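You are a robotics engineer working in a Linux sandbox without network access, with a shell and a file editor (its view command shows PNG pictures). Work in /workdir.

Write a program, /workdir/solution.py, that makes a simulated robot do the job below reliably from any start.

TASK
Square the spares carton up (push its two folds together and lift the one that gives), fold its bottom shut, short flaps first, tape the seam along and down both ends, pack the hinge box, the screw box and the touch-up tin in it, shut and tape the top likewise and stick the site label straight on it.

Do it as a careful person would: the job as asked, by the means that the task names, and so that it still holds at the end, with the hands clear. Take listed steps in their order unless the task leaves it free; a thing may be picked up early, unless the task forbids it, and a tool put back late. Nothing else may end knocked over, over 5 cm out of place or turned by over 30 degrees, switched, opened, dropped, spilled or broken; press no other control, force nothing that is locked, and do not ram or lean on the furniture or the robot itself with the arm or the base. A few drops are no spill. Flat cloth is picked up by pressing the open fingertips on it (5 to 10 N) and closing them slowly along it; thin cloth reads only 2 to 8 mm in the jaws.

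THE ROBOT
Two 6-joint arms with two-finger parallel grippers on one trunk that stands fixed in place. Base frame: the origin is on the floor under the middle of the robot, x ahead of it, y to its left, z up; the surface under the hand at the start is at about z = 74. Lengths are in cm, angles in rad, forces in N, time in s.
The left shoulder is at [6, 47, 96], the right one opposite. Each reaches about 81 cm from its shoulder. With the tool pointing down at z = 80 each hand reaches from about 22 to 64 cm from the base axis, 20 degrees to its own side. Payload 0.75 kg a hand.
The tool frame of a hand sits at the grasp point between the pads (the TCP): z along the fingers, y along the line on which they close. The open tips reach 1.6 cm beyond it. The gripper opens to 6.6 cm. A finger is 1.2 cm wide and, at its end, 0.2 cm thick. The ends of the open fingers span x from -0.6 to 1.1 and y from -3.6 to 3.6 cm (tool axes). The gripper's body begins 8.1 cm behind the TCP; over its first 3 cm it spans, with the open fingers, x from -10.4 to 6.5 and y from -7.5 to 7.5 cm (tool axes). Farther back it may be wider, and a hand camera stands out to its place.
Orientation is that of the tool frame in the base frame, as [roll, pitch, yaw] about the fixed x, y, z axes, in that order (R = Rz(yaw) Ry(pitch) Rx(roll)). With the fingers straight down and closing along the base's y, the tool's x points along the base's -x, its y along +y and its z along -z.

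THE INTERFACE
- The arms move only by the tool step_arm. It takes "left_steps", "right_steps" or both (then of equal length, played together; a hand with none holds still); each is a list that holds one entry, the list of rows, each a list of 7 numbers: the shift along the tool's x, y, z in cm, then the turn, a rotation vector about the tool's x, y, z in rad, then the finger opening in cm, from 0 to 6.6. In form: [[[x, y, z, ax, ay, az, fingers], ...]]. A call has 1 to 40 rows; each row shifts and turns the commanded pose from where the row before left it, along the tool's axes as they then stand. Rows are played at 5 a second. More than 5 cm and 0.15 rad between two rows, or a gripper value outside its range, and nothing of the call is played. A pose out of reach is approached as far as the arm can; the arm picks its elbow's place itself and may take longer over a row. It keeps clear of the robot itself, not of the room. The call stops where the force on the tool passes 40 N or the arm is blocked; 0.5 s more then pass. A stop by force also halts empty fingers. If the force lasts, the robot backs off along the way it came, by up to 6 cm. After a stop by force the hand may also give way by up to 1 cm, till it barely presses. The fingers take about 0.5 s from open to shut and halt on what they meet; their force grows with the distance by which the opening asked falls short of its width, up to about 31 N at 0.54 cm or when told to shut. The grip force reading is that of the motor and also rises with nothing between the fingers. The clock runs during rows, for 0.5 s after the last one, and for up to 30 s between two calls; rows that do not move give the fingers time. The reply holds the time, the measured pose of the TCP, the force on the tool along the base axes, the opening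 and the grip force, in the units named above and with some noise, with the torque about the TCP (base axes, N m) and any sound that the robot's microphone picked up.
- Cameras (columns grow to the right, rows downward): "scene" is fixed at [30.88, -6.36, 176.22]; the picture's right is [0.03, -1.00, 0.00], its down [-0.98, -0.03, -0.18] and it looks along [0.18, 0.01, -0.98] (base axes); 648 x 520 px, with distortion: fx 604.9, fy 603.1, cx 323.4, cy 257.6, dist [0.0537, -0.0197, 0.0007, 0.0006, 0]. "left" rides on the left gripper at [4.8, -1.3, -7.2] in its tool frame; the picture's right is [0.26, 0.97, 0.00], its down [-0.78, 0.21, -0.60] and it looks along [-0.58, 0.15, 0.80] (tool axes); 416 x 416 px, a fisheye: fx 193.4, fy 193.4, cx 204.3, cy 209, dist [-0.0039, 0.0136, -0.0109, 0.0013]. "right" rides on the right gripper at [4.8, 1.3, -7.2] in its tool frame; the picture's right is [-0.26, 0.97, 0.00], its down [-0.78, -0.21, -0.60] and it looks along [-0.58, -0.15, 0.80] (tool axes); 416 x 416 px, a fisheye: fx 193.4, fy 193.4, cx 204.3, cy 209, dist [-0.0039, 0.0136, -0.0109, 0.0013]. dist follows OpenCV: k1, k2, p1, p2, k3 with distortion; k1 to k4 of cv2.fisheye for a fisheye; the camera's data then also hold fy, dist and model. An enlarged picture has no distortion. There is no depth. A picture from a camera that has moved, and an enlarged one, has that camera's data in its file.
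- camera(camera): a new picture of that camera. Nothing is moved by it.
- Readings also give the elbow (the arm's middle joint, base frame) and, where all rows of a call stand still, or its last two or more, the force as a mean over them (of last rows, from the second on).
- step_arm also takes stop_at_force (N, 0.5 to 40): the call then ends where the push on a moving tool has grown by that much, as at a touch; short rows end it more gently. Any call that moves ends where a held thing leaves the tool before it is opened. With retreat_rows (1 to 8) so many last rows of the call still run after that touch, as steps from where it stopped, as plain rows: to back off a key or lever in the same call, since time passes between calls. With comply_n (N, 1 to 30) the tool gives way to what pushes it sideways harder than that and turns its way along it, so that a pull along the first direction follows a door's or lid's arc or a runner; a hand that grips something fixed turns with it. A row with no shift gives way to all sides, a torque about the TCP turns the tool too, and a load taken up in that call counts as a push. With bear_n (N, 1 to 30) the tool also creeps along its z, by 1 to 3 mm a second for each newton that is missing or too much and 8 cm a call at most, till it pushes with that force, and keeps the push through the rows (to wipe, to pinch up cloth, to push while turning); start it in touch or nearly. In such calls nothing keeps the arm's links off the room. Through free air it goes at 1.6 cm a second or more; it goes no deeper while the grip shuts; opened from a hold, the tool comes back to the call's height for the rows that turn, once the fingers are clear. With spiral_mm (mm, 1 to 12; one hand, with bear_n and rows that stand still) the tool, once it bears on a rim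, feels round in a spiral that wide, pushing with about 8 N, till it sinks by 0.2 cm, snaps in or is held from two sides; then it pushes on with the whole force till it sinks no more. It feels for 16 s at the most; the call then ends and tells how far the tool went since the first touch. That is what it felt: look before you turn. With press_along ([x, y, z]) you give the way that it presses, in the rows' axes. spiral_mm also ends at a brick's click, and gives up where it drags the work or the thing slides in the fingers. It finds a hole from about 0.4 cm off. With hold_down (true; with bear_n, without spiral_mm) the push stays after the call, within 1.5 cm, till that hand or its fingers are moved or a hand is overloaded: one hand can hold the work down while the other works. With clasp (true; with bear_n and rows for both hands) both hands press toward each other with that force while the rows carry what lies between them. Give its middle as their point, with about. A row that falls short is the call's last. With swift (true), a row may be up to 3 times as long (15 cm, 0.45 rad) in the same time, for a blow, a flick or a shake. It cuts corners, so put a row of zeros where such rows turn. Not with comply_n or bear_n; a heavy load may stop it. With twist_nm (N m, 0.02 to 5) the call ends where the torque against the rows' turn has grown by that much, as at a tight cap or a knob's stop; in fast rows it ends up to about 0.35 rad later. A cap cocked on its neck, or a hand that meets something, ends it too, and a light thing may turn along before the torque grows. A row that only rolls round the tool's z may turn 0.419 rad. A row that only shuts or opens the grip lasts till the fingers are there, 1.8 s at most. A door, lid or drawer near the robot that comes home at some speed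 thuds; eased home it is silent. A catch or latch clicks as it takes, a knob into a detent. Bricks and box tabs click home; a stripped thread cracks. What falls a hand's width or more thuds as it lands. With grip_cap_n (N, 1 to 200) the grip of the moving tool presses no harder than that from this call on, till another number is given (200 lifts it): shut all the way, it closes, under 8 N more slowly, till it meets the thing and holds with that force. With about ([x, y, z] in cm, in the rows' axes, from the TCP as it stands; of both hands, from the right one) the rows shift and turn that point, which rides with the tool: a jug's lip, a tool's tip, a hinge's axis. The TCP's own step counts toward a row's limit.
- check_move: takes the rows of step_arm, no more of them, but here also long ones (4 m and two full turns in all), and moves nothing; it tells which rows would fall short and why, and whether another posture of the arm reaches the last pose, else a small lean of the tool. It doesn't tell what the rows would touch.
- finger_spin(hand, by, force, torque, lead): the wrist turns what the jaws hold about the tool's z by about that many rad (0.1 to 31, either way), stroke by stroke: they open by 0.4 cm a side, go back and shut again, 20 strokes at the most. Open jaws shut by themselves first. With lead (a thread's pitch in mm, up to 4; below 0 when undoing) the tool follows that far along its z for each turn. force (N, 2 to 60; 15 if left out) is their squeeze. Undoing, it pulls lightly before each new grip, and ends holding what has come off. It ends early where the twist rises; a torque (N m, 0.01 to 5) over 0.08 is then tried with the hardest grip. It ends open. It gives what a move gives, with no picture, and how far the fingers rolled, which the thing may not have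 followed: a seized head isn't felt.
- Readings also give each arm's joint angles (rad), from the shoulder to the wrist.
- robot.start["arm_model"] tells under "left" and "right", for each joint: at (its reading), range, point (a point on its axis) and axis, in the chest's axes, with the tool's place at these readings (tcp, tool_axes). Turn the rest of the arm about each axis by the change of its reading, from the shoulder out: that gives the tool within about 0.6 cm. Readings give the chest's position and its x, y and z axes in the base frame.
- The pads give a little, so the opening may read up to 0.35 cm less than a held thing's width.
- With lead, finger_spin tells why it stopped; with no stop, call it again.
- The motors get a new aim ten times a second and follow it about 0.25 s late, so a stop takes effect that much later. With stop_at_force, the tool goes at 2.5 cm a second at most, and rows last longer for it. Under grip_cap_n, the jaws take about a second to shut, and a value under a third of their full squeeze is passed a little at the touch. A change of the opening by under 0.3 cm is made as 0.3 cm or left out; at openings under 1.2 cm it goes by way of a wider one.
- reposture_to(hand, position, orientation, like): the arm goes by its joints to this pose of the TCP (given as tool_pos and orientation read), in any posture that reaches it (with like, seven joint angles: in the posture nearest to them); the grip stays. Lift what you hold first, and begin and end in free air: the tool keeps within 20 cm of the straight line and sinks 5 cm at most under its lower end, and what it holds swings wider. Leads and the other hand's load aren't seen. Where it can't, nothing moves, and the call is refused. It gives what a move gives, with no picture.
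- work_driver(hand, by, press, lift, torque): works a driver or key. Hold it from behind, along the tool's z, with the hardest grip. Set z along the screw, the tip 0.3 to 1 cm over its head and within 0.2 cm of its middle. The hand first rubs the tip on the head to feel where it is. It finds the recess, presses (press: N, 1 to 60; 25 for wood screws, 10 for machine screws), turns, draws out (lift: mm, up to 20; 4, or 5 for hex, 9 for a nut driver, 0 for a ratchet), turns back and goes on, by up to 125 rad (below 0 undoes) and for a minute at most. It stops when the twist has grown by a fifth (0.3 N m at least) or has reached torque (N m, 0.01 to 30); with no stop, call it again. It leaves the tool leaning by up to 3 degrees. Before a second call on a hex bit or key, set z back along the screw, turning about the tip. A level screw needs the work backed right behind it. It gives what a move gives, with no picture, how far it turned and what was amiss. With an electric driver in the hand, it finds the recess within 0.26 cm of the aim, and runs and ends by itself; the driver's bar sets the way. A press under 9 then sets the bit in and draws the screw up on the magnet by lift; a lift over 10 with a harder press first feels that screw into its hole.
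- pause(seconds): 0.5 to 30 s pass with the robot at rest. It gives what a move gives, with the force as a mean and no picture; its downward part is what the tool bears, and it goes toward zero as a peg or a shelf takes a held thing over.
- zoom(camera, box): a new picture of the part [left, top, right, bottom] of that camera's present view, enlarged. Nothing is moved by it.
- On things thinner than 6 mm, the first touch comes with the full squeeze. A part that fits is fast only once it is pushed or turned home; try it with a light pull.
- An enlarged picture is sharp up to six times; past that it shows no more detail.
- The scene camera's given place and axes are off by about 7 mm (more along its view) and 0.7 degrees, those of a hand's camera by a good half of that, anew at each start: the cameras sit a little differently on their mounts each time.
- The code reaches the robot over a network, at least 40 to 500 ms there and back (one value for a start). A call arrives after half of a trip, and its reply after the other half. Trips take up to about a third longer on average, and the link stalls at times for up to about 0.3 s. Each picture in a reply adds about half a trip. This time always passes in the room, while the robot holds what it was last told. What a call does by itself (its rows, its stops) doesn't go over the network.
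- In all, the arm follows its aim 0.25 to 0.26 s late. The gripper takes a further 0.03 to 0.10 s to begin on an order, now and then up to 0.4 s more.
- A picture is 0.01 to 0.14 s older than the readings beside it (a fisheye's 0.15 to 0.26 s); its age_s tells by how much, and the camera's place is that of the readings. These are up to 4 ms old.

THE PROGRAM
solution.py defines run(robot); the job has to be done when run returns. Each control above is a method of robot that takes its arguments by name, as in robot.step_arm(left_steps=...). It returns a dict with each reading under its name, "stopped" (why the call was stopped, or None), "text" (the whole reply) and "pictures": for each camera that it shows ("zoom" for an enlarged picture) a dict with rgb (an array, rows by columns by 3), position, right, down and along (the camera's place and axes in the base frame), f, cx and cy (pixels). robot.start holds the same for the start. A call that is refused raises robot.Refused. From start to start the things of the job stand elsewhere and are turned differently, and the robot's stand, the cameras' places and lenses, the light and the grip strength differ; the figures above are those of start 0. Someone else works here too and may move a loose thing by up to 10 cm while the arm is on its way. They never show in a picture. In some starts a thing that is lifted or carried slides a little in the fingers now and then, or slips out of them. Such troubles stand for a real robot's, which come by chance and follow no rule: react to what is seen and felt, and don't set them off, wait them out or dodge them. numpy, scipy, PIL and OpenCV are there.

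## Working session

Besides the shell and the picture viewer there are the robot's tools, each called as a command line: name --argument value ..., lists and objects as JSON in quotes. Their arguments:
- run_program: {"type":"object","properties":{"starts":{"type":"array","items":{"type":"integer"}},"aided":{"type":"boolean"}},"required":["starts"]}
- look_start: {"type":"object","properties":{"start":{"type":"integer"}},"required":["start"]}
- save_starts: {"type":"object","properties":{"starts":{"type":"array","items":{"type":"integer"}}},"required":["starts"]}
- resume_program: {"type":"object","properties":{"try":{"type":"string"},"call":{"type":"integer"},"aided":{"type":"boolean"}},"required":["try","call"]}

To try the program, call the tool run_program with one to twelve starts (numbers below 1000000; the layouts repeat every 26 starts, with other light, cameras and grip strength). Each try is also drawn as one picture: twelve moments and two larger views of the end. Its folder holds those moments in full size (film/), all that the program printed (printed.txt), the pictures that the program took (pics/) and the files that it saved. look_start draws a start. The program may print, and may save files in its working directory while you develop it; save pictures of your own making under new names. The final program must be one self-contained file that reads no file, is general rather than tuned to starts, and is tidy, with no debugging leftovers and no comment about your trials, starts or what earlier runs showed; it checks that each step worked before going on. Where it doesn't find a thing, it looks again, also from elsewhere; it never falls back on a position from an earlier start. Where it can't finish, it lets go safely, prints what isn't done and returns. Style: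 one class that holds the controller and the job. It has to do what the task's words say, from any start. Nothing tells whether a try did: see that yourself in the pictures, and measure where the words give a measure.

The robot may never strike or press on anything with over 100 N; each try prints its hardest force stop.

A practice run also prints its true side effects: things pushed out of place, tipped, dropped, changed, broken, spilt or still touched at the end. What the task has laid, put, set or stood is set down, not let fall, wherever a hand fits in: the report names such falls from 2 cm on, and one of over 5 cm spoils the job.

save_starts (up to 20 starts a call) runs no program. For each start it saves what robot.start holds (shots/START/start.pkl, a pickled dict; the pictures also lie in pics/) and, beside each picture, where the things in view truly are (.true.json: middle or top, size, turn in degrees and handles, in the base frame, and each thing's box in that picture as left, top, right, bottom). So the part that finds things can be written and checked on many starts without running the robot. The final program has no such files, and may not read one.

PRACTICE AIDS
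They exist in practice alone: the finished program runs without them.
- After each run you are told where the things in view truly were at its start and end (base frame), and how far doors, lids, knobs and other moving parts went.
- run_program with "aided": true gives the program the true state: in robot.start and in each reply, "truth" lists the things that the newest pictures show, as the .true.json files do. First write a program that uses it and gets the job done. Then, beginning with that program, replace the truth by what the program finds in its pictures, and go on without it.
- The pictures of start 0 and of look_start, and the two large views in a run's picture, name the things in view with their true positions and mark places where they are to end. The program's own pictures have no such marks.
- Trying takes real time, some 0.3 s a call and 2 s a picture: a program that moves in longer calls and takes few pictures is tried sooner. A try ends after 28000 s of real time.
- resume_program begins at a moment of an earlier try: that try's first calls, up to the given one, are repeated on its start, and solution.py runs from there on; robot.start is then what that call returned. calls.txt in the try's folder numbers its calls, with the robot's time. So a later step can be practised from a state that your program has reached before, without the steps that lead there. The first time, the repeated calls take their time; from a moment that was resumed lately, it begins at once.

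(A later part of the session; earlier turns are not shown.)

```bash
cd /workdir/src && cat 60_job.py
```

```text
    # ------------------------------------------------------------ making room

    def plan(self):
        """Chooses where on this bench each part of the work is done."""
        def shutting(state, spot):
            rim, later = placed(spot, RIM[state]), placed(spot + DRIFT[state], RIM[state])
            return [*tucking(rim, RESTING[state]), *closing(later), *taping(state, spot + DRIFT[state], gun_grip(), 141, NEAR[state]),
                    dict(rests=footprint(spot), passes=hull(placed(spot), 18, 0)), *(labelling(later) if state == 'upright' else ())]

        def starting(state, spot):
            return creasing(state, np.r_[spot[:3], 90]) + carrying(state, spot, at['shut', state], 1.2)

        def filling(spot):
            return packing('hinge box', spot)[:3] + packing('screw box', spot)[:3]
        at = self.stations
        for name, script, usual in (
                (('shut', 'inverted'), lambda spot: shutting('inverted', spot), (42, -11, 160)),
                (('shut', 'upright'), lambda spot: shutting('upright', spot), (44, -10, 158)),
                ('square', lambda v: squaring(v[:3], v[3]), (44.5, np.clip(self.spots['flat'][1], -14, -6), 0, 1)),
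                (('crease', 'inverted'), lambda v: standing_up(np.r_[at['square'][:3], 76], v[3:], v[:3])[4:] + starting('inverted', v),
                 (39, -2, 90, 38, -2, 1)),
                ('flip', lambda spot: sliding(at['shut', 'inverted'], spot) + flipping(spot, spot), (40, -10, 175)),
                (('crease', 'upright'), lambda spot: carrying('upright', at['flip'], spot, 1.2) + filling(spot) + starting('upright', spot), (40, -2, 90))):
            at[name] = self.arrange(script, usual)
            self.reserve(script(at[name]))
        self.planned['packing'] = block(placed(at['crease', 'upright']), [27, 20, 40])

    def reserve(self, script):
        """Adds what a script sweeps near the table to the zone that is kept free of the goods."""
        balls = np.vstack([self.zone, *self.trace(script)[2]])
        self.zone = balls[balls[:, 2] - balls[:, 3] < TABLE + 7]

    def serves(self, spot, station, script):
        """Whether a script that is planned for a station can as well be played at this spot."""
        here, there = (self.margins(script(place), FIXED).min() for place in (spot, station))
        return here > min(1, there - 0.7) or change(spot, station) < 1

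    def make_room(self, script=()):
        """Sets aside the goods that lie in the way of the work, this script included, or where the carton would keep the hand from them."""
        def in_the_way(name):
            return gap(self.zone, self.obstacles[name]) < 1.5 or self.best_hold(name, True, ('plate', 'label', 'packing'))[1] < 0.3
        self.reserve(script)
        for _ in range(6):
            crowding = list(filter(in_the_way, GOODS))
            if not crowding:
                return
            name = max(crowding, key=lambda name: min(1, self.best_hold(name, False)[1]))
            self.park(name, self.pick(name, False))
        raise RuntimeError('the goods are still in the way')

    def free_spot(self, name, hold):
        """A free spot, not far off, for the thing in the left hand."""
        def worth(spot):
            outline = app(placed(spot), ring)
            balls = np.column_stack([outline, np.zeros(len(outline))])
            room = min(outline[:, 0].min() - self.edges[0], self.edges[1] - outline[:, 1].max(),
                       gap(self.zone, bulk(name, spot)) - 1.5, gap(balls, self.planned['packing']) - 8,
                       *(gap(balls, self.obstacles[other]) - 2 for other in ('label', 'carton', *GOODS) if other in self.obstacles))
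            return min(room, 2.5) - 0.02 * norm((spot - self.spots[name])[:2])
        ring = np.array(list(itertools.product((-0.5, 0, 0.5), (-0.5, 0.5), [0.5]))) * GOODS[name]
        spots = [np.array(spot) for spot in itertools.product(np.arange(self.edges[0] + 4, 62, 2), np.arange(self.edges[1] - 4.5, 12, -2), (0, 90))]
        options = [(spot + [0, 0, turn],) for spot in sorted(spots, key=worth, reverse=True)[:15] for turn in (0, 180)]
        return self.choose(lambda spot: parking(name, spot, hold), options, self.obstacles.keys() - {'table'})[0][0]

    def best_hold(self, name, to_pack, names=None):
        """The hold on one of the goods and the way to lift it that keep clear of all else, and the room that they leave."""
        spot, length = self.spots[name], GOODS[name][0]
        away = -2.5 * Rz(self.spots['label'][2])[:, 0]
        turns = sorted(range(0, 360, 30) if name == 'tin' else (0, 180), key=lambda turn: abs(wrap(spot[2] + turn + 20)))
        alongs = [0] if name == 'tin' else np.array((0.5, 0.1, 1) if to_pack else (0, 1, -1)) * 0.35 * (length - 5)
        styles = itertools.product((0, 16, -16), (0 * away, away), alongs, [PITCH] if to_pack else [0, PITCH, 35], turns)
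        options = [(goods_hold(along, turn, pitch), draw, tilt) for tilt, draw, along, pitch, turn in styles]
        return self.choose(functools.partial(taking, name, spot), options, names or self.obstacles.keys() - {'table', name})

    def pick(self, name, to_pack):
        """Takes one of the goods with the left hand; gives the hand's pose in the thing's frame."""
        script = self.approach(name, lambda: taking(name, self.spots[name], *self.best_hold(name, to_pack)[0]), 'left')
        self.play(script, 1, 4)
        self.check_width(name)
        hold = self.best_hold(name, to_pack)[0][0] @ inv(self.aim('left')) @ self.tool('left')
        del self.obstacles[name]
        self.in_hand, self.load['left'] = (name, hold), goods_load(name, hold)
        self.play(script[4:])
        return hold

    def check_width(self, name):
        if abs(self.width('left') - GOODS[name][1] - 0.05) > 0.6:
            raise RuntimeError(f'the {name} is not in the jaws')

    def put(self, name, script):
        try:
            self.play(script, 0, 3)
            self.check_width(name)
        except RuntimeError:
            if self.tool('left')[2, 3] < script[0]['left'][2, 3] - 2:
                self.move(left=script[0]['left'], speed=8)
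            raise
        self.in_hand = None
        self.play(script, 3)

    def park(self, name, hold):
        spot = self.free_spot(name, hold)
        self.put(name, parking(name, spot, hold))
        self.note(name, spot)
        self.find(name, [self.look('left')], 5)

    # ------------------------------------------------------------ making up the carton

    def bring_flat(self):
        """Brings the flat carton to where both hands can square it."""
        def by_way_of(place):
            via = np.r_[place, self.spots['flat'][2]]
            return dragging(self.spots['flat'], via, ['right']) + dragging(via, station, HANDS)

        def script():
            spot = self.spots['flat']
            for steps in (self.best(functools.partial(shifting, spot, station), itertools.product((20, 35, 8), (1, -1)), FIXED),
                          dragging(spot, station, HANDS)):
                if self.margins(steps, ('label', 'gun')).min() > -0.5 or change(spot, station) < 3:
                    return steps
            return by_way_of(self.arrange(by_way_of, station[:2]))[:4]
        station, aside = self.stations['square'][:3], self.stations['square'][3]
        for _ in range(6):
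            if self.serves(self.locate('flat'), station, lambda spot: squaring(spot, aside)):
                return
            self.make_room(script())
            self.play(self.approach('flat', script))
            self.note('flat', station)
            self.withdraw()
        raise RuntimeError('the flat carton does not follow the hands')

    def lever(self):
        """Pushes the folds together and lifts the right one. Pushed too low, it does not give; too high, the pad slips over it."""
        def span():
            return norm(app(self.tool('left'), [0.6, 0, 1.6]) - app(self.tool('right'), BLADE))
        height = 1.0
        for _ in range(8):
            self.bring_flat()
            self.make_room(squaring(self.spots['flat'], self.stations['square'][3]))
            self.play(self.approach('flat', lambda: squeezing(self.spots['flat'], height)))
            spot, shut = self.spots['flat'], span()
            if shut > 39.5:
                self.play(levering(spot))
                if 37.8 < span() < shut - 0.9:
                    return np.r_[spot, 35]
                self.play(lowering(spot), 0, 1)
            height += 0.11 if span() > 39.5 else -0.14
            self.play(lowering(spot), 1)
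            self.withdraw()
        raise RuntimeError('the flat carton does not give')

    def square_up(self):
        def script():
            steps = propping(self.spots['lying'])
            if self.margins(steps, FIXED).min() < -0.8:
                raise RuntimeError('there is no room for the hands by the half open carton')
            return steps
        if self.state == 'lying' and self.spots['lying'][3] < 12:
            self.note('flat', self.spots['lying'][:3])
        if self.state == 'flat':
            spot = self.lever()
        elif self.spots['lying'][3] > 55:
            return
        else:
            self.play(self.approach('lying', script))
            spot = self.spots['lying']
        if self.transform(self.best(raising, [(spot, aside) for aside in range(13)], FIXED), 'lying', np.r_[spot[:3], 72])[3] < 55:
            raise RuntimeError('the carton did not stay open')

    def transform(self, script, state, spot):
        """Plays a script that is to leave the carton in another state at this spot, and finds it there."""
        self.spots[state], self.possible = spot, (self.state, state)
        self.play(script)
        self.note(state, spot)
        self.withdraw()
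        if self.identify() != state:
            raise RuntimeError(f'the carton is still {self.state}')
        return self.spots[state]

    def review(self, state, spot):
        """Takes the hands away and finds the carton, which should now be in this state at this spot."""
        self.note(state, spot)
        self.withdraw()
        return self.locate(state)

    def inspect(self, along, across):
        """Finds the shut carton with the right hand's camera aimed at this point of its lid."""
        self.travel('right', self.above('right', app(placed(self.spots[self.state], RIM[self.state]), [along, across, 0])), 6.6)
        return self.locate(self.state)

    def stand_up(self):
        def script():
            return standing_up(self.spots['lying'], turn, station)
        station = self.stations['crease', 'inverted']
        if self.state == 'lying':
            turn = self.arrange(lambda turn: standing_up(self.spots['lying'], turn, station)[4:], station[3:])
            self.transform(self.approach('lying', script), 'inverted', np.r_[station[:3], 90, 0, 0, 0, 0])

    def carry(self, purpose):
        """Brings the open carton to its station for this purpose."""
        state, station = self.state, self.stations[purpose, self.state]
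        for tolerance in (1, 1.3, 2):
            if change(self.spots[state], station) < tolerance:
                return
            self.play(self.approach(state, lambda: carrying(state, self.spots[state], station, 1.2)))
            self.review(state, np.r_[station[:3], self.spots[state][3:]])
        raise RuntimeError('the carton does not stay where it is put')

    def fold_shorts(self):
        state = self.state
        self.carry('crease')
        self.play(self.approach(state, lambda: creasing(state, self.spots[state])))
        spot = self.review(state, np.r_[self.spots[state][:4], [RESTING[state]] * 2, self.spots[state][6:]])
        points = [app(flap(placed(spot, RIM[state]), i, RESTING[state]), [along, 0, 4]) for i in (0, 1) for along in (-3, 0, 3)]
        self.confirm('lit card', points, 'the short flaps did not stay down')

    def fold_longs(self):
        """Folds the long flaps over the short ones; the left hand goes on holding them."""
        state = self.state
        if self.spots[state][7] < 20:
            self.carry('shut')
            self.play(self.approach(state, lambda: tucking(placed(self.spots[state], RIM[state]), RESTING[state])))
            if self.locate(state, np.r_[self.spots[state][:4], 82, 82, 0, 30])[7] < 20:
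                raise RuntimeError('the first long flap did not go over the short ones')
        spot = self.spots[state]
        self.note(state, np.r_[spot[:6], 25, 40])
        self.play(self.best(closing, itertools.product([placed(spot, RIM[state])], (45, 37, 30), (0, 15, -15))))
        self.note(state, np.r_[spot[:3], [90] * 5])
        self.find_seam()

    def find_seam(self):
        state = self.state
        rim = placed(self.inspect(-6, 2), RIM[state])
        self.confirm('lit card', app(rim, [(x, y, 0) for x in (-2, 0) for y in (-2, -1, 1, 2)]), 'the long flaps are not shut')
        plain, across, turn = max(self.seam(view, rim) for view in self.latest if view['camera'] != 'left')
        if plain > 2:
            self.note(state, self.spots[state] + np.r_[across * rim[:2, 1], turn, [0] * 5])

    def turn_over(self):
        def script(spot):
            return flipping(spot, station)
        station = self.stations['flip']
        if self.state == 'inverted':
            for _ in range(3):
                if abs(self.spots['inverted'][2] - station[2]) < 8 and self.serves(self.spots['inverted'], station, script):
                    break
                self.play(self.approach('inverted', lambda: sliding(self.spots['inverted'], station)))
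                self.review('inverted', np.r_[station, [90] * 5])
            self.make_room(script(self.spots['inverted']))
            self.transform(self.approach('inverted', lambda: script(self.spots['inverted'])), 'upright', np.r_[station, 90, 0, 0, 0, 0])

    def pack(self, name):
        self.carry('crease')
        hold = self.pick(name, True)
        self.put(name, self.approach('upright', lambda: packing(name, self.spots['upright'], hold[2, 3])))

    # ------------------------------------------------------------ tape and label

    def take_gun(self):
        steps = self.approach('gun', lambda: self.best(fetching, itertools.product([self.spots['gun']], TWISTS, ROLLS), NEAR_GUN), 'right')
        self.play(steps, 1, 4)
        if not 1.6 < self.width('right') < 2.6:
            raise RuntimeError('the gun is not in the jaws')
        del self.obstacles['gun']
        self.grip_on_gun = gun_grip()
        self.play(steps, 4)

    def check_grip(self):
        """Sees how the gun now sits in the right hand."""
        views = [self.look('right'), self.look('scene')]
        T = gun_grip() @ inv(self.tool('right'))
        views[0]['arms'], views[1]['arms'] = np.zeros((0, 4)), carried(T, views[1]['arms'][:-len(GUN_BALLS) - 8])
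        for view in views:
            view.update(mount=T @ self.eye(view), camera='known')
        spots, shares = max((self.fit(views, {'slip': (0, 0, swing)}, (1.2, 0.7, 0.4, 0.2, 0.15)) for swing in (-14, -6, 1, 8, 16, 28)),
                            key=lambda result: result[1]['slip'])
        if shares['slip'] < 0.3 or not 1.6 < self.width('right') < 2.6:
            raise RuntimeError('the gun has slipped')
        self.grip_on_gun = inv(slipped(spots['slip'])) @ gun_grip()
        self.load['right'] = gun_load(self.grip_on_gun)

    def lay_gun_down(self):
        options = [(self.spots['gun'] + [0, 0, turn], self.grip_on_gun, roll) for turn in TWISTS for roll in (*ROLLS, 0)]
        option = self.choose(returning, options, NEAR_GUN)[0]
        self.play(returning(*option))
        self.note('gun', option[0])

    def tape(self):
        styles = sorted(itertools.product(range(142, 112, -4), range(9, 31, 3), (0, 4, 8)), key=lambda style: np.dot(style, (-1, 1, 2)))
        self.take_gun()
        for last in (1, None):
            self.check_grip()
            self.play(self.best(functools.partial(taping, self.state, self.spots[self.state], self.grip_on_gun), styles), 0, last)
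        self.check_grip()
        self.lay_gun_down()

    def shut(self):
        self.fold_longs()
        self.attempt(self.tape, self.find_seam, ['right'])
        rim = placed(self.review(self.state, self.spots[self.state]), RIM[self.state])
        self.confirm('tape', app(rim, [(along, 1, 0) for along in range(-11, 12)]), 'the tape is not on the seam')

    def peel_label(self):
        def script():
            return self.best(peeling, [(self.spots['label'], turn) for turn in (0, -15, 15, -30, 30, -45)], ('plate', 'carton'))
        if self.load['left'] is not LABEL_LOAD:
            steps = self.approach('label', script)
            self.play(steps, 0, 4)
            if self.width('left') > 0.35:
                raise RuntimeError('the jaws have caught the feeder')
            self.play(steps, 4)
            if self.seek('label', self.spots['label'], [self.look('scene')])[0] > 0.55:
                self.load['left'] = NO_LOAD
                raise RuntimeError('the label is still on its feeder')

    def stick_label(self):
        def script():
            return labelling(placed(self.spots['upright'], RIM['upright']), grip)
        grip = np.eye(4)
        if self.load['left'] is LABEL_LOAD:
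            self.inspect(-4, -5)
            self.play(self.approach('upright', script), 0, 2)
            for _ in range(3):
                error = self.label_error('hanging label', LABEL_START, self.looks('upright'))
                if change(error, (0, 0, 0)) < 0.5:
                    break
                grip = inv(placed(error, 0)) @ grip
                self.play(script(), 1, 2)
            self.play(script(), 2)
        self.withdraw('left')
        self.play(smoothing(placed(self.spots['upright'], RIM['upright'])))
        self.inspect(-4, -3)
        if change(self.label_error('stuck label', LABEL_START + 1.6 * X, self.latest), (0, 0, 0)) > 2:
            print('The label is on the carton, but not straight.')
        self.withdraw()

    def label_error(self, name, place, views):
        """How far the label's near edge is off this place on the lid, and how far it is turned against the seam."""
        carton = self.spots['upright']
        frame = placed(carton) @ pose(place)
        spots, shares = max((self.fit(views, {name: np.r_[frame[:2, 3], carton[2] + turn]}, (2, 1.2, 0.7, 0.4, 0.3)) for turn in (180, 165, 195, 150, 210)),
                            key=lambda result: result[1][name])
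        if shares[name] < 0.3:
            raise RuntimeError('the label is not over the carton')
        return np.r_[app(inv(frame), [*spots[name][:2], 0])[:2], wrap(spots[name][2] - carton[2] - 180)]

    # ------------------------------------------------------------ the whole job

    def let_go(self, hands):
        """Frees the hands from the work; what they carry is put down first."""
        self.relax(*hands)
        loaded = [hand for hand in hands if self.load[hand]['weight'] and self.width(hand) > 1.2]
        empty = [hand for hand in hands if hand not in loaded and self.load[hand] is not LABEL_LOAD]
        self.load.update(dict.fromkeys(empty, NO_LOAD))
        self.move(jaws={hand: np.clip(self.width(hand) + 1, 3, 6.6) if hand in empty else self.jaw[hand] for hand in hands}, wait=2)
        for hand in hands:
            with contextlib.suppress(RuntimeError):
                self.move(**{hand: shifted(back(self.aim(hand), 3), 3 * Z)}, speed=8)
            if hand == 'left' and hand in loaded:
                self.park(*self.in_hand)
            elif hand in loaded:
                with contextlib.suppress(RuntimeError):
                    self.check_grip()
                self.lay_gun_down()
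            self.withdraw(hand)

    def attempt(self, step, check, hands=HANDS, tries=4):
        """Does a step; after a mishap it frees these hands, checks how things stand and starts the step anew."""
        for number in range(tries):
            try:
                if number:
                    self.let_go(hands)
                if number and self.stations:
                    check()
                return step()
            except RuntimeError as mishap:
                if number == tries - 1:
                    raise
                self.report(mishap)

    def report(self, mishap):
        print(f'Trying again, as {mishap}.')

    def work(self):
        steps = [('look the bench over', self.survey), ('plan the work', self.plan), ('make room', self.make_room),
                 ('square the carton up', self.square_up), ('stand it bottom up', self.stand_up),
                 ('fold the short bottom flaps', self.fold_shorts), ('shut and tape the bottom', self.shut), ('turn it over', self.turn_over),
                 *((f'pack the {name}', functools.partial(self.pack, name)) for name in GOODS),
                 ('fold the short top flaps', self.fold_shorts), ('shut and tape the top', self.shut),
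                 ('peel the label off', self.peel_label), ('stick it on', self.stick_label)]
        for number, (_, step) in enumerate(steps):
            try:
                self.attempt(step, self.identify)
            except RuntimeError as mishap:
                print(f'Stopping, as {mishap}. Not done: {", ".join(what for what, _ in steps[number:])}.')
                with contextlib.suppress(RuntimeError):
                    self.let_go(HANDS)
                return
        print('The carton is packed, taped and labelled.')
```

```bash
cd /workdir/src && cat 40_motion.py 45_planning.py
```

```text
class Packer:
    """Drives the two soft arms in true space, looks at the work and does the job."""

    def __init__(self, robot):
        self.robot, self.now = robot, robot.start
        self.errors = {'left': np.zeros(18), 'right': np.zeros(18), 'scene': np.zeros(6), 'known': np.zeros(6)}
        self.q = {h: self.joints(h) for h in HANDS}
        self.sent = {h: pose(self.reading(h)[:3, 3], DOWN) for h in HANDS}
        self.jaw = {h: 6.6 for h in HANDS}
        self.trail = {h: np.zeros(6) for h in HANDS}
        self.push = {h: np.zeros(3) for h in HANDS}
        self.load = {h: NO_LOAD for h in HANDS}
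        self.obstacles, self.planned = dict(STAND), {}
        self.grey, self.spots, self.stations = {}, {}, {}
        self.edges, self.zone, self.grip_on_gun = None, np.zeros((0, 4)), None
        self.state, self.possible, self.in_hand, self.latest, self.heard = 'flat', (), None, [], []
        self.rest, self.random = dict.fromkeys(HANDS, REST), np.random.default_rng(0)

    # ------------------------------------------------------------ readings

    def call(self, name, **arguments):
        try:
            reply = getattr(self.robot, name)(**arguments)
        except self.robot.Refused as refusal:
            raise RuntimeError(f'{name} was refused: {refusal}')
        if 'left_tool_pos' in reply:
            self.now = reply
        self.heard += re.findall(r'\w+', ' '.join(re.findall('heard: (.*)', reply['text'])))
        return reply

    def reading(self, hand):
        return pose(self.now[hand + '_tool_pos'], Rotation.from_euler('xyz', self.now[hand + '_orientation']).as_matrix())

    def motors(self, hand):
        rough = np.delete(self.now[hand + '_joint angles'], 2)
        return ik_near(hand, self.reading(hand), rough)[0] if abs(rough[4]) > 0.1 and rough[2] > 0.3 else rough

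    def joints(self, hand):
        return self.motors(hand) + self.errors[hand][:6]

    def place(self, hand, q):
        return footing(hand, self.errors[hand]) @ fk(hand, q)

    def tool(self, hand):
        return self.place(hand, self.joints(hand))

    def aim(self, hand):
        return self.place(hand, self.q[hand])

    def width(self, hand):
        return self.now[hand + '_gripper_width']

    # ------------------------------------------------------------ moving

    def room(self, hand, q):
        """How far the nearest joint is from its stop."""
        motors = q - self.errors[hand][:6]
        return min((motors - LIMITS[:, 0]).min(), (LIMITS[:, 1] - motors).min())

    def posture(self, hand, T, flipped=False, near=None):
        T = inv(footing(hand, self.errors[hand])) @ T
        q, spare = ik(hand, T, flipped) if near is None else ik_near(hand, T, near)
        if spare < 0.3 or self.room(hand, q) < 0.03:
            raise RuntimeError(f'the {hand} hand cannot reach {T[:3, 3].round()}')
        return q

    def rows(self, keys, pushes, speed):
        """For each hand, rows of joint angles and push that run through its key poses (straight) or key postures."""
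        paths = {h: [np.r_[self.q[h], self.push[h]]] for h in keys}
        for i in range(max(map(len, keys.values()))):
            count, excess = 1, 2
            while excess > 1.001:
                parts, excess = {}, 0
                for h in keys:
                    goal, q, push = keys[h][min(i, len(keys[h]) - 1)], paths[h][-1][:6], paths[h][-1][6:]
                    qs = [q]
                    for t in np.arange(1, count + 1) / count:
                        qs.append(q + (goal - q) * t if goal.ndim == 1 else self.posture(h, blend(self.place(h, q), goal, t), near=qs[-1]))
                    final = fk(h, qs[-1])[:3, :3].T @ pushes[h][min(i, len(pushes[h]) - 1)] if h in pushes else push
                    parts[h] = np.hstack([qs, np.linspace(push, final, count + 1)])[1:]
                    excess = max(excess, norm(final - push) / count / 2.5)
                    for a, b in zip(qs, qs[1:]):
                        step, turn = apart(fk(h, a), fk(h, b))
                        excess = max(excess, step / min(speed / 5, 3.8), turn / min(speed / 60, 0.115), np.abs(b - a).max() / 0.2)
                if count > 300:
                    raise RuntimeError('a path runs through a singular posture')
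                count = max(count + 1, math.ceil(count * excess))
            for h in keys:
                paths[h] += list(parts[h])
        return paths

    def order(self, hand, row, change):
        """The pose to ask for so that the soft arm comes to rest at the row's joint angles with the row's push."""
        q, load = row[:6], self.load[hand]
        self.trail[hand] = np.clip(self.trail[hand] + change[:6] / 0.003, -1, 1)
        down = TRAIL_DOWN + np.eye(6)[1] * 0.028 * max(0.0, math.sin(q[1] + CRANK + 0.1))
        friction = self.trail[hand] * np.where(self.trail[hand] > 0, TRAIL_UP, down)
        bend = give(hand, q, row[6:], load['point']) + give(hand, q, load['weight'] * fk(hand, q)[2, :3], load['middle'])
        return fk(hand, q - self.errors[hand][:6] + bend + friction)

    def move(self, left=None, right=None, speed=18.0, jaws=None, push=None, wait=0, steady=False, **options):
        """Moves through poses or postures; push gives the force that each hand is to exert at each of them.

        A steady move does not help the joints over their friction where they turn back, as that makes the hand hop.
        """
        keys = {h: [k] if isinstance(k, np.ndarray) else list(k) for h, k in zip(HANDS, (left, right)) if k is not None}
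        pushes = {h: np.atleast_2d(force) for h, force in (push or {}).items()}
        for h in [*(jaws or {}), *pushes]:
            keys.setdefault(h, [self.q[h]])
        paths = {h: path + path[-1:] * wait for h, path in self.rows(keys, pushes, speed).items()}
        self.jaw.update(jaws or {})
        total = min(map(len, paths.values())) - 1
        for first in range(0, total, 40):
            last = min(total, first + 40)
            orders, steps = {h: [self.sent[h]] for h in paths}, {h + '_steps': [[]] for h in paths}
            for (h, path), i in itertools.product(paths.items(), range(first, last)):
                A, B = orders[h][-1], self.order(h, path[i + 1], (path[i + 1] - path[i]) * (not steady))
                step, turn = apart(A, B)
                orders[h].append(blend(A, B, 1 / max(1, step / 4.95, turn / 0.149)))
                D = inv(A) @ orders[h][-1]
                steps[h + '_steps'][0].append(np.r_[D[:3, 3], rotvec(D[:3, :3]), self.jaw[h]].tolist())
            reply = self.call('step_arm', **steps, **options)
            if reply['stopped'] or 'out of reach' in reply['text']:
                self.catch_up(reply['text'], orders)
                raise RuntimeError('a move ended early: ' + (reply['stopped'] or 'out of reach'))
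            for h, path in paths.items():
                self.sent[h], self.q[h], self.push[h] = orders[h][-1], path[last][:6], path[last][6:]

    def catch_up(self, text, orders):
        """Finds out where the commands stand after a call that ended early."""
        for h in HANDS:
            here = self.reading(h)
            if 'now the measured one' in text:
                self.sent[h] = here
            elif h in orders:
                way = [blend(A, B, t) for A, B in zip(orders[h], orders[h][1:]) for t in np.linspace(0, 1, 11)]
                self.sent[h] = min(way, key=lambda T: np.dot(apart(T, here), (1, 3)))
            else:
                continue
            self.q[h], self.push[h] = self.joints(h), np.zeros(3)

    def grip(self, hands, width, **options):
        self.move(jaws={h: width for h in hands}, wait=3, **options)

    def relax(self, *hands):
        self.move(push={h: np.zeros(3) for h in hands})

    def settle(self, *hands):
        """In free air: takes what the hands are off their aim out of the moves that follow."""
        for h in hands:
            self.sent[h] = self.reading(h) @ inv(fk(h, self.q[h] - self.errors[h][:6])) @ self.sent[h]

    def reposture(self, hand, q):
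        """Goes by the joints, as a wrist has to in order to flip over."""
        motors = q - self.errors[hand][:6]
        T = fk(hand, motors)
        reply = self.call('reposture_to', hand=hand, position=T[:3, 3].tolist(), like=np.insert(motors, 2, 0).tolist(),
                          orientation=Rotation.from_matrix(T[:3, :3]).as_euler('xyz').tolist())
        if reply['stopped']:
            self.catch_up(reply['text'], {hand: [self.reading(hand)] * 2})
            raise RuntimeError('a move ended early: ' + reply['stopped'])
        self.sent[hand], self.q[hand] = T, q

    # ------------------------------------------------------------ finding a free way

    def balls(self, hand, q, jaw=None, load=None):
        T, elbow, wrist = links(hand, q)
        own = np.vstack([hand_balls(hand, self.jaw[hand] if jaw is None else jaw), (load or self.load[hand])['balls']])
        forearm = np.column_stack([np.linspace(wrist, elbow, 8), np.full(8, 3.6)])
        return carried(footing(hand, self.errors[hand]), np.vstack([carried(T, own), forearm]))

    def route(self, hand, goal, jaw, margin=2.5):
        """Postures up to the goal that keep clear of everything known, less so only near a tight start or end."""
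        start, other = self.q[hand], self.balls(OTHER[hand], self.q[OTHER[hand]])
        low, high = LIMITS.T + self.errors[hand][:6] + [[0.1], [-0.1]]
        (low if goal[4] > 0 else high)[4] = math.copysign(0.25, goal[4])

        def body(q):
            return self.balls(hand, q, jaw)

        def distances(balls):
            return np.array([gap_between(balls, other)] + [gap(balls, o) for o in self.obstacles.values()])

        def dip(q):
            return abs(fk(hand, q)[2, 2])

        load, ends = self.load[hand], [(body(q), distances(body(q)) - 0.25) for q in (start, goal)]
        steepest, weakest = max(load['dip'], dip(start) + 0.04, dip(goal) + 0.04), min(0, strength(hand, start, load['weight']))

        def free(q):
            balls = body(q)
            need = np.min([slack + 0.2 * norm((balls - end)[:, :3]).max() for end, slack in ends], axis=0)
            return np.all(distances(balls) >= np.minimum(need, margin)) and strength(hand, q, load['weight']) > weakest and dip(q) <= steepest

        def clear(a, b):
            count = math.ceil((norm((body(a) - body(b))[:, :3]).max() + 5 * np.abs(a - b).max()) / 1.5) + 1
            return all(free(a + (b - a) * i / count) for i in sorted(range(1, count + 1), key=lambda i: i * 0.618 % 1))

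        def tree(q):
            T = fk(hand, q)
            ways = [[q]]
            for step in (-4 * T[:3, 2], -8 * T[:3, 2], 6 * Z, 12 * Z, 22 * Z, 8 * Z - 5 * T[:3, 2],
                         8 * unit(shoulder(hand) - T[:3, 3]) - 8 * T[:3, 2]):
                out, spare = ik_near(hand, shifted(T, step), q)
                if spare > 1 and np.all(out > low) and np.all(out < high) and clear(q, out):
                    ways.append([q, out])
            return ways

        def shortcut(way):
            if len(way) == 1:
                return []
            i = next(i for i in range(len(way) - 1, 0, -1) if i == 1 or clear(way[0], way[i]))
            return [way[i]] + shortcut(way[i:])

        if clear(start, goal):
            return [goal]
        trees, random = (tree(start), tree(goal)), self.random
        for a, b in sorted(itertools.product(*trees), key=lambda pair: np.abs(pair[0][-1] - pair[1][-1]) @ SWEEP):
            if clear(a[-1], b[-1]):
                return shortcut(a + b[::-1])
        for i in range(1500):
            aim = np.clip(start + random.random() * (goal - start) + random.normal(0, 0.25 + i / 1500, 6), low, high)
            way = min(trees[i % 2], key=lambda w: np.abs(w[-1] - aim) @ SWEEP)
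            new = way[-1] + (aim - way[-1]) * min(1, 25 / (np.abs(way[-1] - aim) @ SWEEP))
            if clear(way[-1], new):
                trees[i % 2].append(way + [new])
                for rest in sorted(trees[1 - i % 2], key=lambda w: np.abs(w[-1] - new) @ SWEEP)[:2]:
                    if clear(new, rest[-1]):
                        return shortcut((way + [new] + rest[::-1])[::-1 if i % 2 else 1])
        raise RuntimeError(f'no free way for the {hand} hand')

    def travel(self, hand, goal, jaw=None, **options):
        """Goes through free air to a pose or posture, round all that is known."""
        goal = goal if goal.ndim == 1 else self.posture(hand, goal)
        jaw = self.jaw[hand] if jaw is None else jaw
        if goal[4] * self.q[hand][4] < 0:
            roll, bend = (goal + self.q[hand])[[3, 5]] / 2, 0.3 * np.sign(goal[4])
            self.travel(hand, np.array([0.35, -0.6, 2.1, roll[0], -bend, roll[1]]), jaw)
            self.reposture(hand, np.array([0.35, -0.6, 2.1, roll[0], bend, roll[1]]))
        self.move(**{hand: self.route(hand, goal, max(jaw, self.jaw[hand]))}, jaws={hand: jaw}, wait=1, **options)
        self.settle(hand)


    # ------------------------------------------------------------ planning

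    def trace(self, script):
        """Follows a script on paper: the postures for its free steps, what each pose has to spare (cm) and the balls that it sweeps."""
        postures, spares, swept = {}, [], []
        for hand in HANDS:
            runs, jaw, load = [], self.jaw[hand], self.load[hand]
            for number, step in enumerate(script):
                jaw, poses = step.get('jaws', {}).get(hand, jaw), step.get(hand, [])
                for T in [poses] if isinstance(poses, np.ndarray) else poses:
                    load = step.get('load', load)
                    if step.get('free') or not runs:
                        runs.append((number, []))
                    runs[-1][1].append((inv(footing(hand, self.errors[hand])) @ T, jaw, load))
            for number, run in runs:
                qs, spare = self.chain(hand, [T for T, _, _ in run], 0)
                if min(spare) < 1:
                    qs, spare = max((qs, spare), self.chain(hand, [T for T, _, _ in run], 1), key=lambda option: np.minimum(option[1], 1).sum())
                postures[number] = qs[0]
                for room, q, (_, jaw, load) in zip(spare, qs, run):
                    swept.append(self.balls(hand, q, jaw, load))
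                    spares.append(min(room, strength(hand, q, load['weight']), gap(swept[-1], STAND['plate']) + 1.6))
        for points in (step['passes'] for step in script if 'passes' in step):
            swept.append(np.column_stack([points, np.zeros(len(points))]))
        return postures, spares, swept

    def chain(self, hand, poses, flipped):
        qs, spare = [ik(hand, poses[0], flipped)[0]], []
        for T in poses:
            q, reach = ik_near(hand, T, qs[-1])
            qs.append(q)
            bend = (q[4] - np.array([0, self.errors[hand][4]])) * (-1 if flipped else 1)
            spare.append(min(reach + 0.3, 25 * self.room(hand, q), np.interp(bend.min(), (-2, 0.07, 0.14, 0.27, 2), (-40, 0.6, 1.3, 2, 40))))
        return qs[1:], spare

    def margins(self, script, names):
        """All that a script has to spare: in reach, which weighs most, from these obstacles and on the table's top."""
        _, spares, swept = self.trace(script)
        starts, balls = np.cumsum([0] + [len(b) for b in swept[:-1]]), np.vstack(swept)
        clear = np.min([gaps(balls, obstacle) for name, obstacle in (self.obstacles | self.planned).items() if name in names], axis=0)
        support = [step['rests'][:, 0].min() - self.edges[0] + 3.5 for step in script if 'rests' in step]
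        return np.r_[np.minimum(spares, 4 * np.array(spares) - 4.4), np.minimum.reduceat(clear, starts), support]

    def arrange(self, script, usual):
        """The values (x, y, yaw, ...) near the usual ones that leave the script most room."""
        def values(x):
            return np.array(usual) + (x - 10) * np.array([2, 2, 4, 2, 2, 2])[:len(x)]

        def shortfalls(x):
            return np.r_[np.maximum(0, 2 - self.margins(script(values(x)), FIXED)) ** 1.5, 0.1 * (x - 10)]
        results = []
        for first in ((0, 0), (-2, -2), (0, -3), (-1, 2), (0, 4)):
            results.append(least_squares(shortfalls, 10 + np.pad(first, (0, len(usual) - 2)), diff_step=0.003, x_scale=0.1,
                                         xtol=0.003, ftol=0.02, max_nfev=12))
            if results[-1].fun.max() < 2.5:
                break
        return values(min(results, key=lambda result: result.cost).x)

    def choose(self, script, options, names):
        """The first of the options that leaves the script room enough, else the one that leaves most; and that room."""
        best = (None, -math.inf)
        for option in options:
            best = max(best, (option, self.margins(script(*option), names).min()), key=lambda pair: pair[1])
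            if best[1] > 0.8:
                break
        return best

    def best(self, script, options, names=('plate', 'label', 'leaflet')):
        return script(*self.choose(script, options, names)[0])

    def play(self, script, first=0, last=None):
        """Carries out a script, or this part of it."""
        postures, spares, _ = self.trace(script)
        if min(spares, default=1) < 0.6:
            raise RuntimeError('the work is out of reach')
        shifts, self.heard = dict.fromkeys(HANDS, 0 * Z), []
        for number, step in list(enumerate(script))[first:last]:
            hand = 'left' if 'left' in step else 'right'
            self.load[hand] = step.get('load', self.load[hand])
            if step.get('free'):
                jaw = step.get('jaws', self.jaw)[hand]
                if jaw != self.jaw[hand] or np.abs(postures[number] - self.q[hand]) @ SWEEP > 5:
                    self.travel(hand, postures[number], jaw)
            else:
                self.move(**{key: [shifted(T, shifts[key]) for T in np.reshape(value, (-1, 4, 4))] if key in HANDS else value
                             for key, value in step.items() if key not in REMARKS})
            self.settle(*step.get('settle', ()))
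            for hand in step.get('feel', ()):
                shifts[hand] = (self.tool(hand) - self.aim(hand))[2, 3] * Z
                if shifts[hand][2] > 0.4:
                    raise RuntimeError(f'the {hand} hand did not come down to the table')
            if any(not 0.05 < self.width(hand) < 0.9 for hand in step.get('holding', ())):
                raise RuntimeError('a flap is not in the jaws')
            if step.get('sound') == 'rip':
                shifts['right'] = self.coax(script[number - 1], step, shifts['right'])
            elif step.get('sound') and step['sound'] not in self.heard:
                raise RuntimeError('the tape did not ' + step['sound'])

    def lag(self, force):
        """How far the gun's roller is off its place along the carton, as this push prises the jaws open."""
        R = self.tool('right')[:3, :3]
        way = np.cross(R[:, 0], R @ self.load['right']['point']) * max(0, self.width('right') - 2.2) / 2.05
        return -np.sign(way @ force) * (way - (way @ unit(force)) * unit(force))

    def coax(self, before, step, shift):
        """Till the tape is heard to take, rolls over the last stretch again, harder and farther to each side; gives the shift to go on with."""
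        T, force = step['right'], step['push']['right']
        start, across = before['right'] if 'sound' in before else T, (T @ inv(self.grip_on_gun))[:3, 2]
        first = aside = shift @ across
        for gain, more in ((1.2, 0), (1.25, 0), (1.25, 1.1), (1.25, -1.1), (1.5, 0), (1.5, 1.5), (1.5, -1.5)):
            if 'rip' in self.heard:
                break
            gain, aside = gain if self.width('right') < 2.3 else 1, first + more
            old, shift = shift, aside * across - self.lag(force)
            way = [shifted(T, old), shifted(start, aside * across - 0.5 * unit(force)), shifted(start, shift), shifted(blend(start, T, 1.2), shift)]
            self.move(right=way, push={'right': np.outer((0, 0, gain, gain), force)}, speed=5)
        if 'rip' not in self.heard:
            raise RuntimeError('the tape does not take')
        self.heard = []
        return aside * across - self.lag(force)
```

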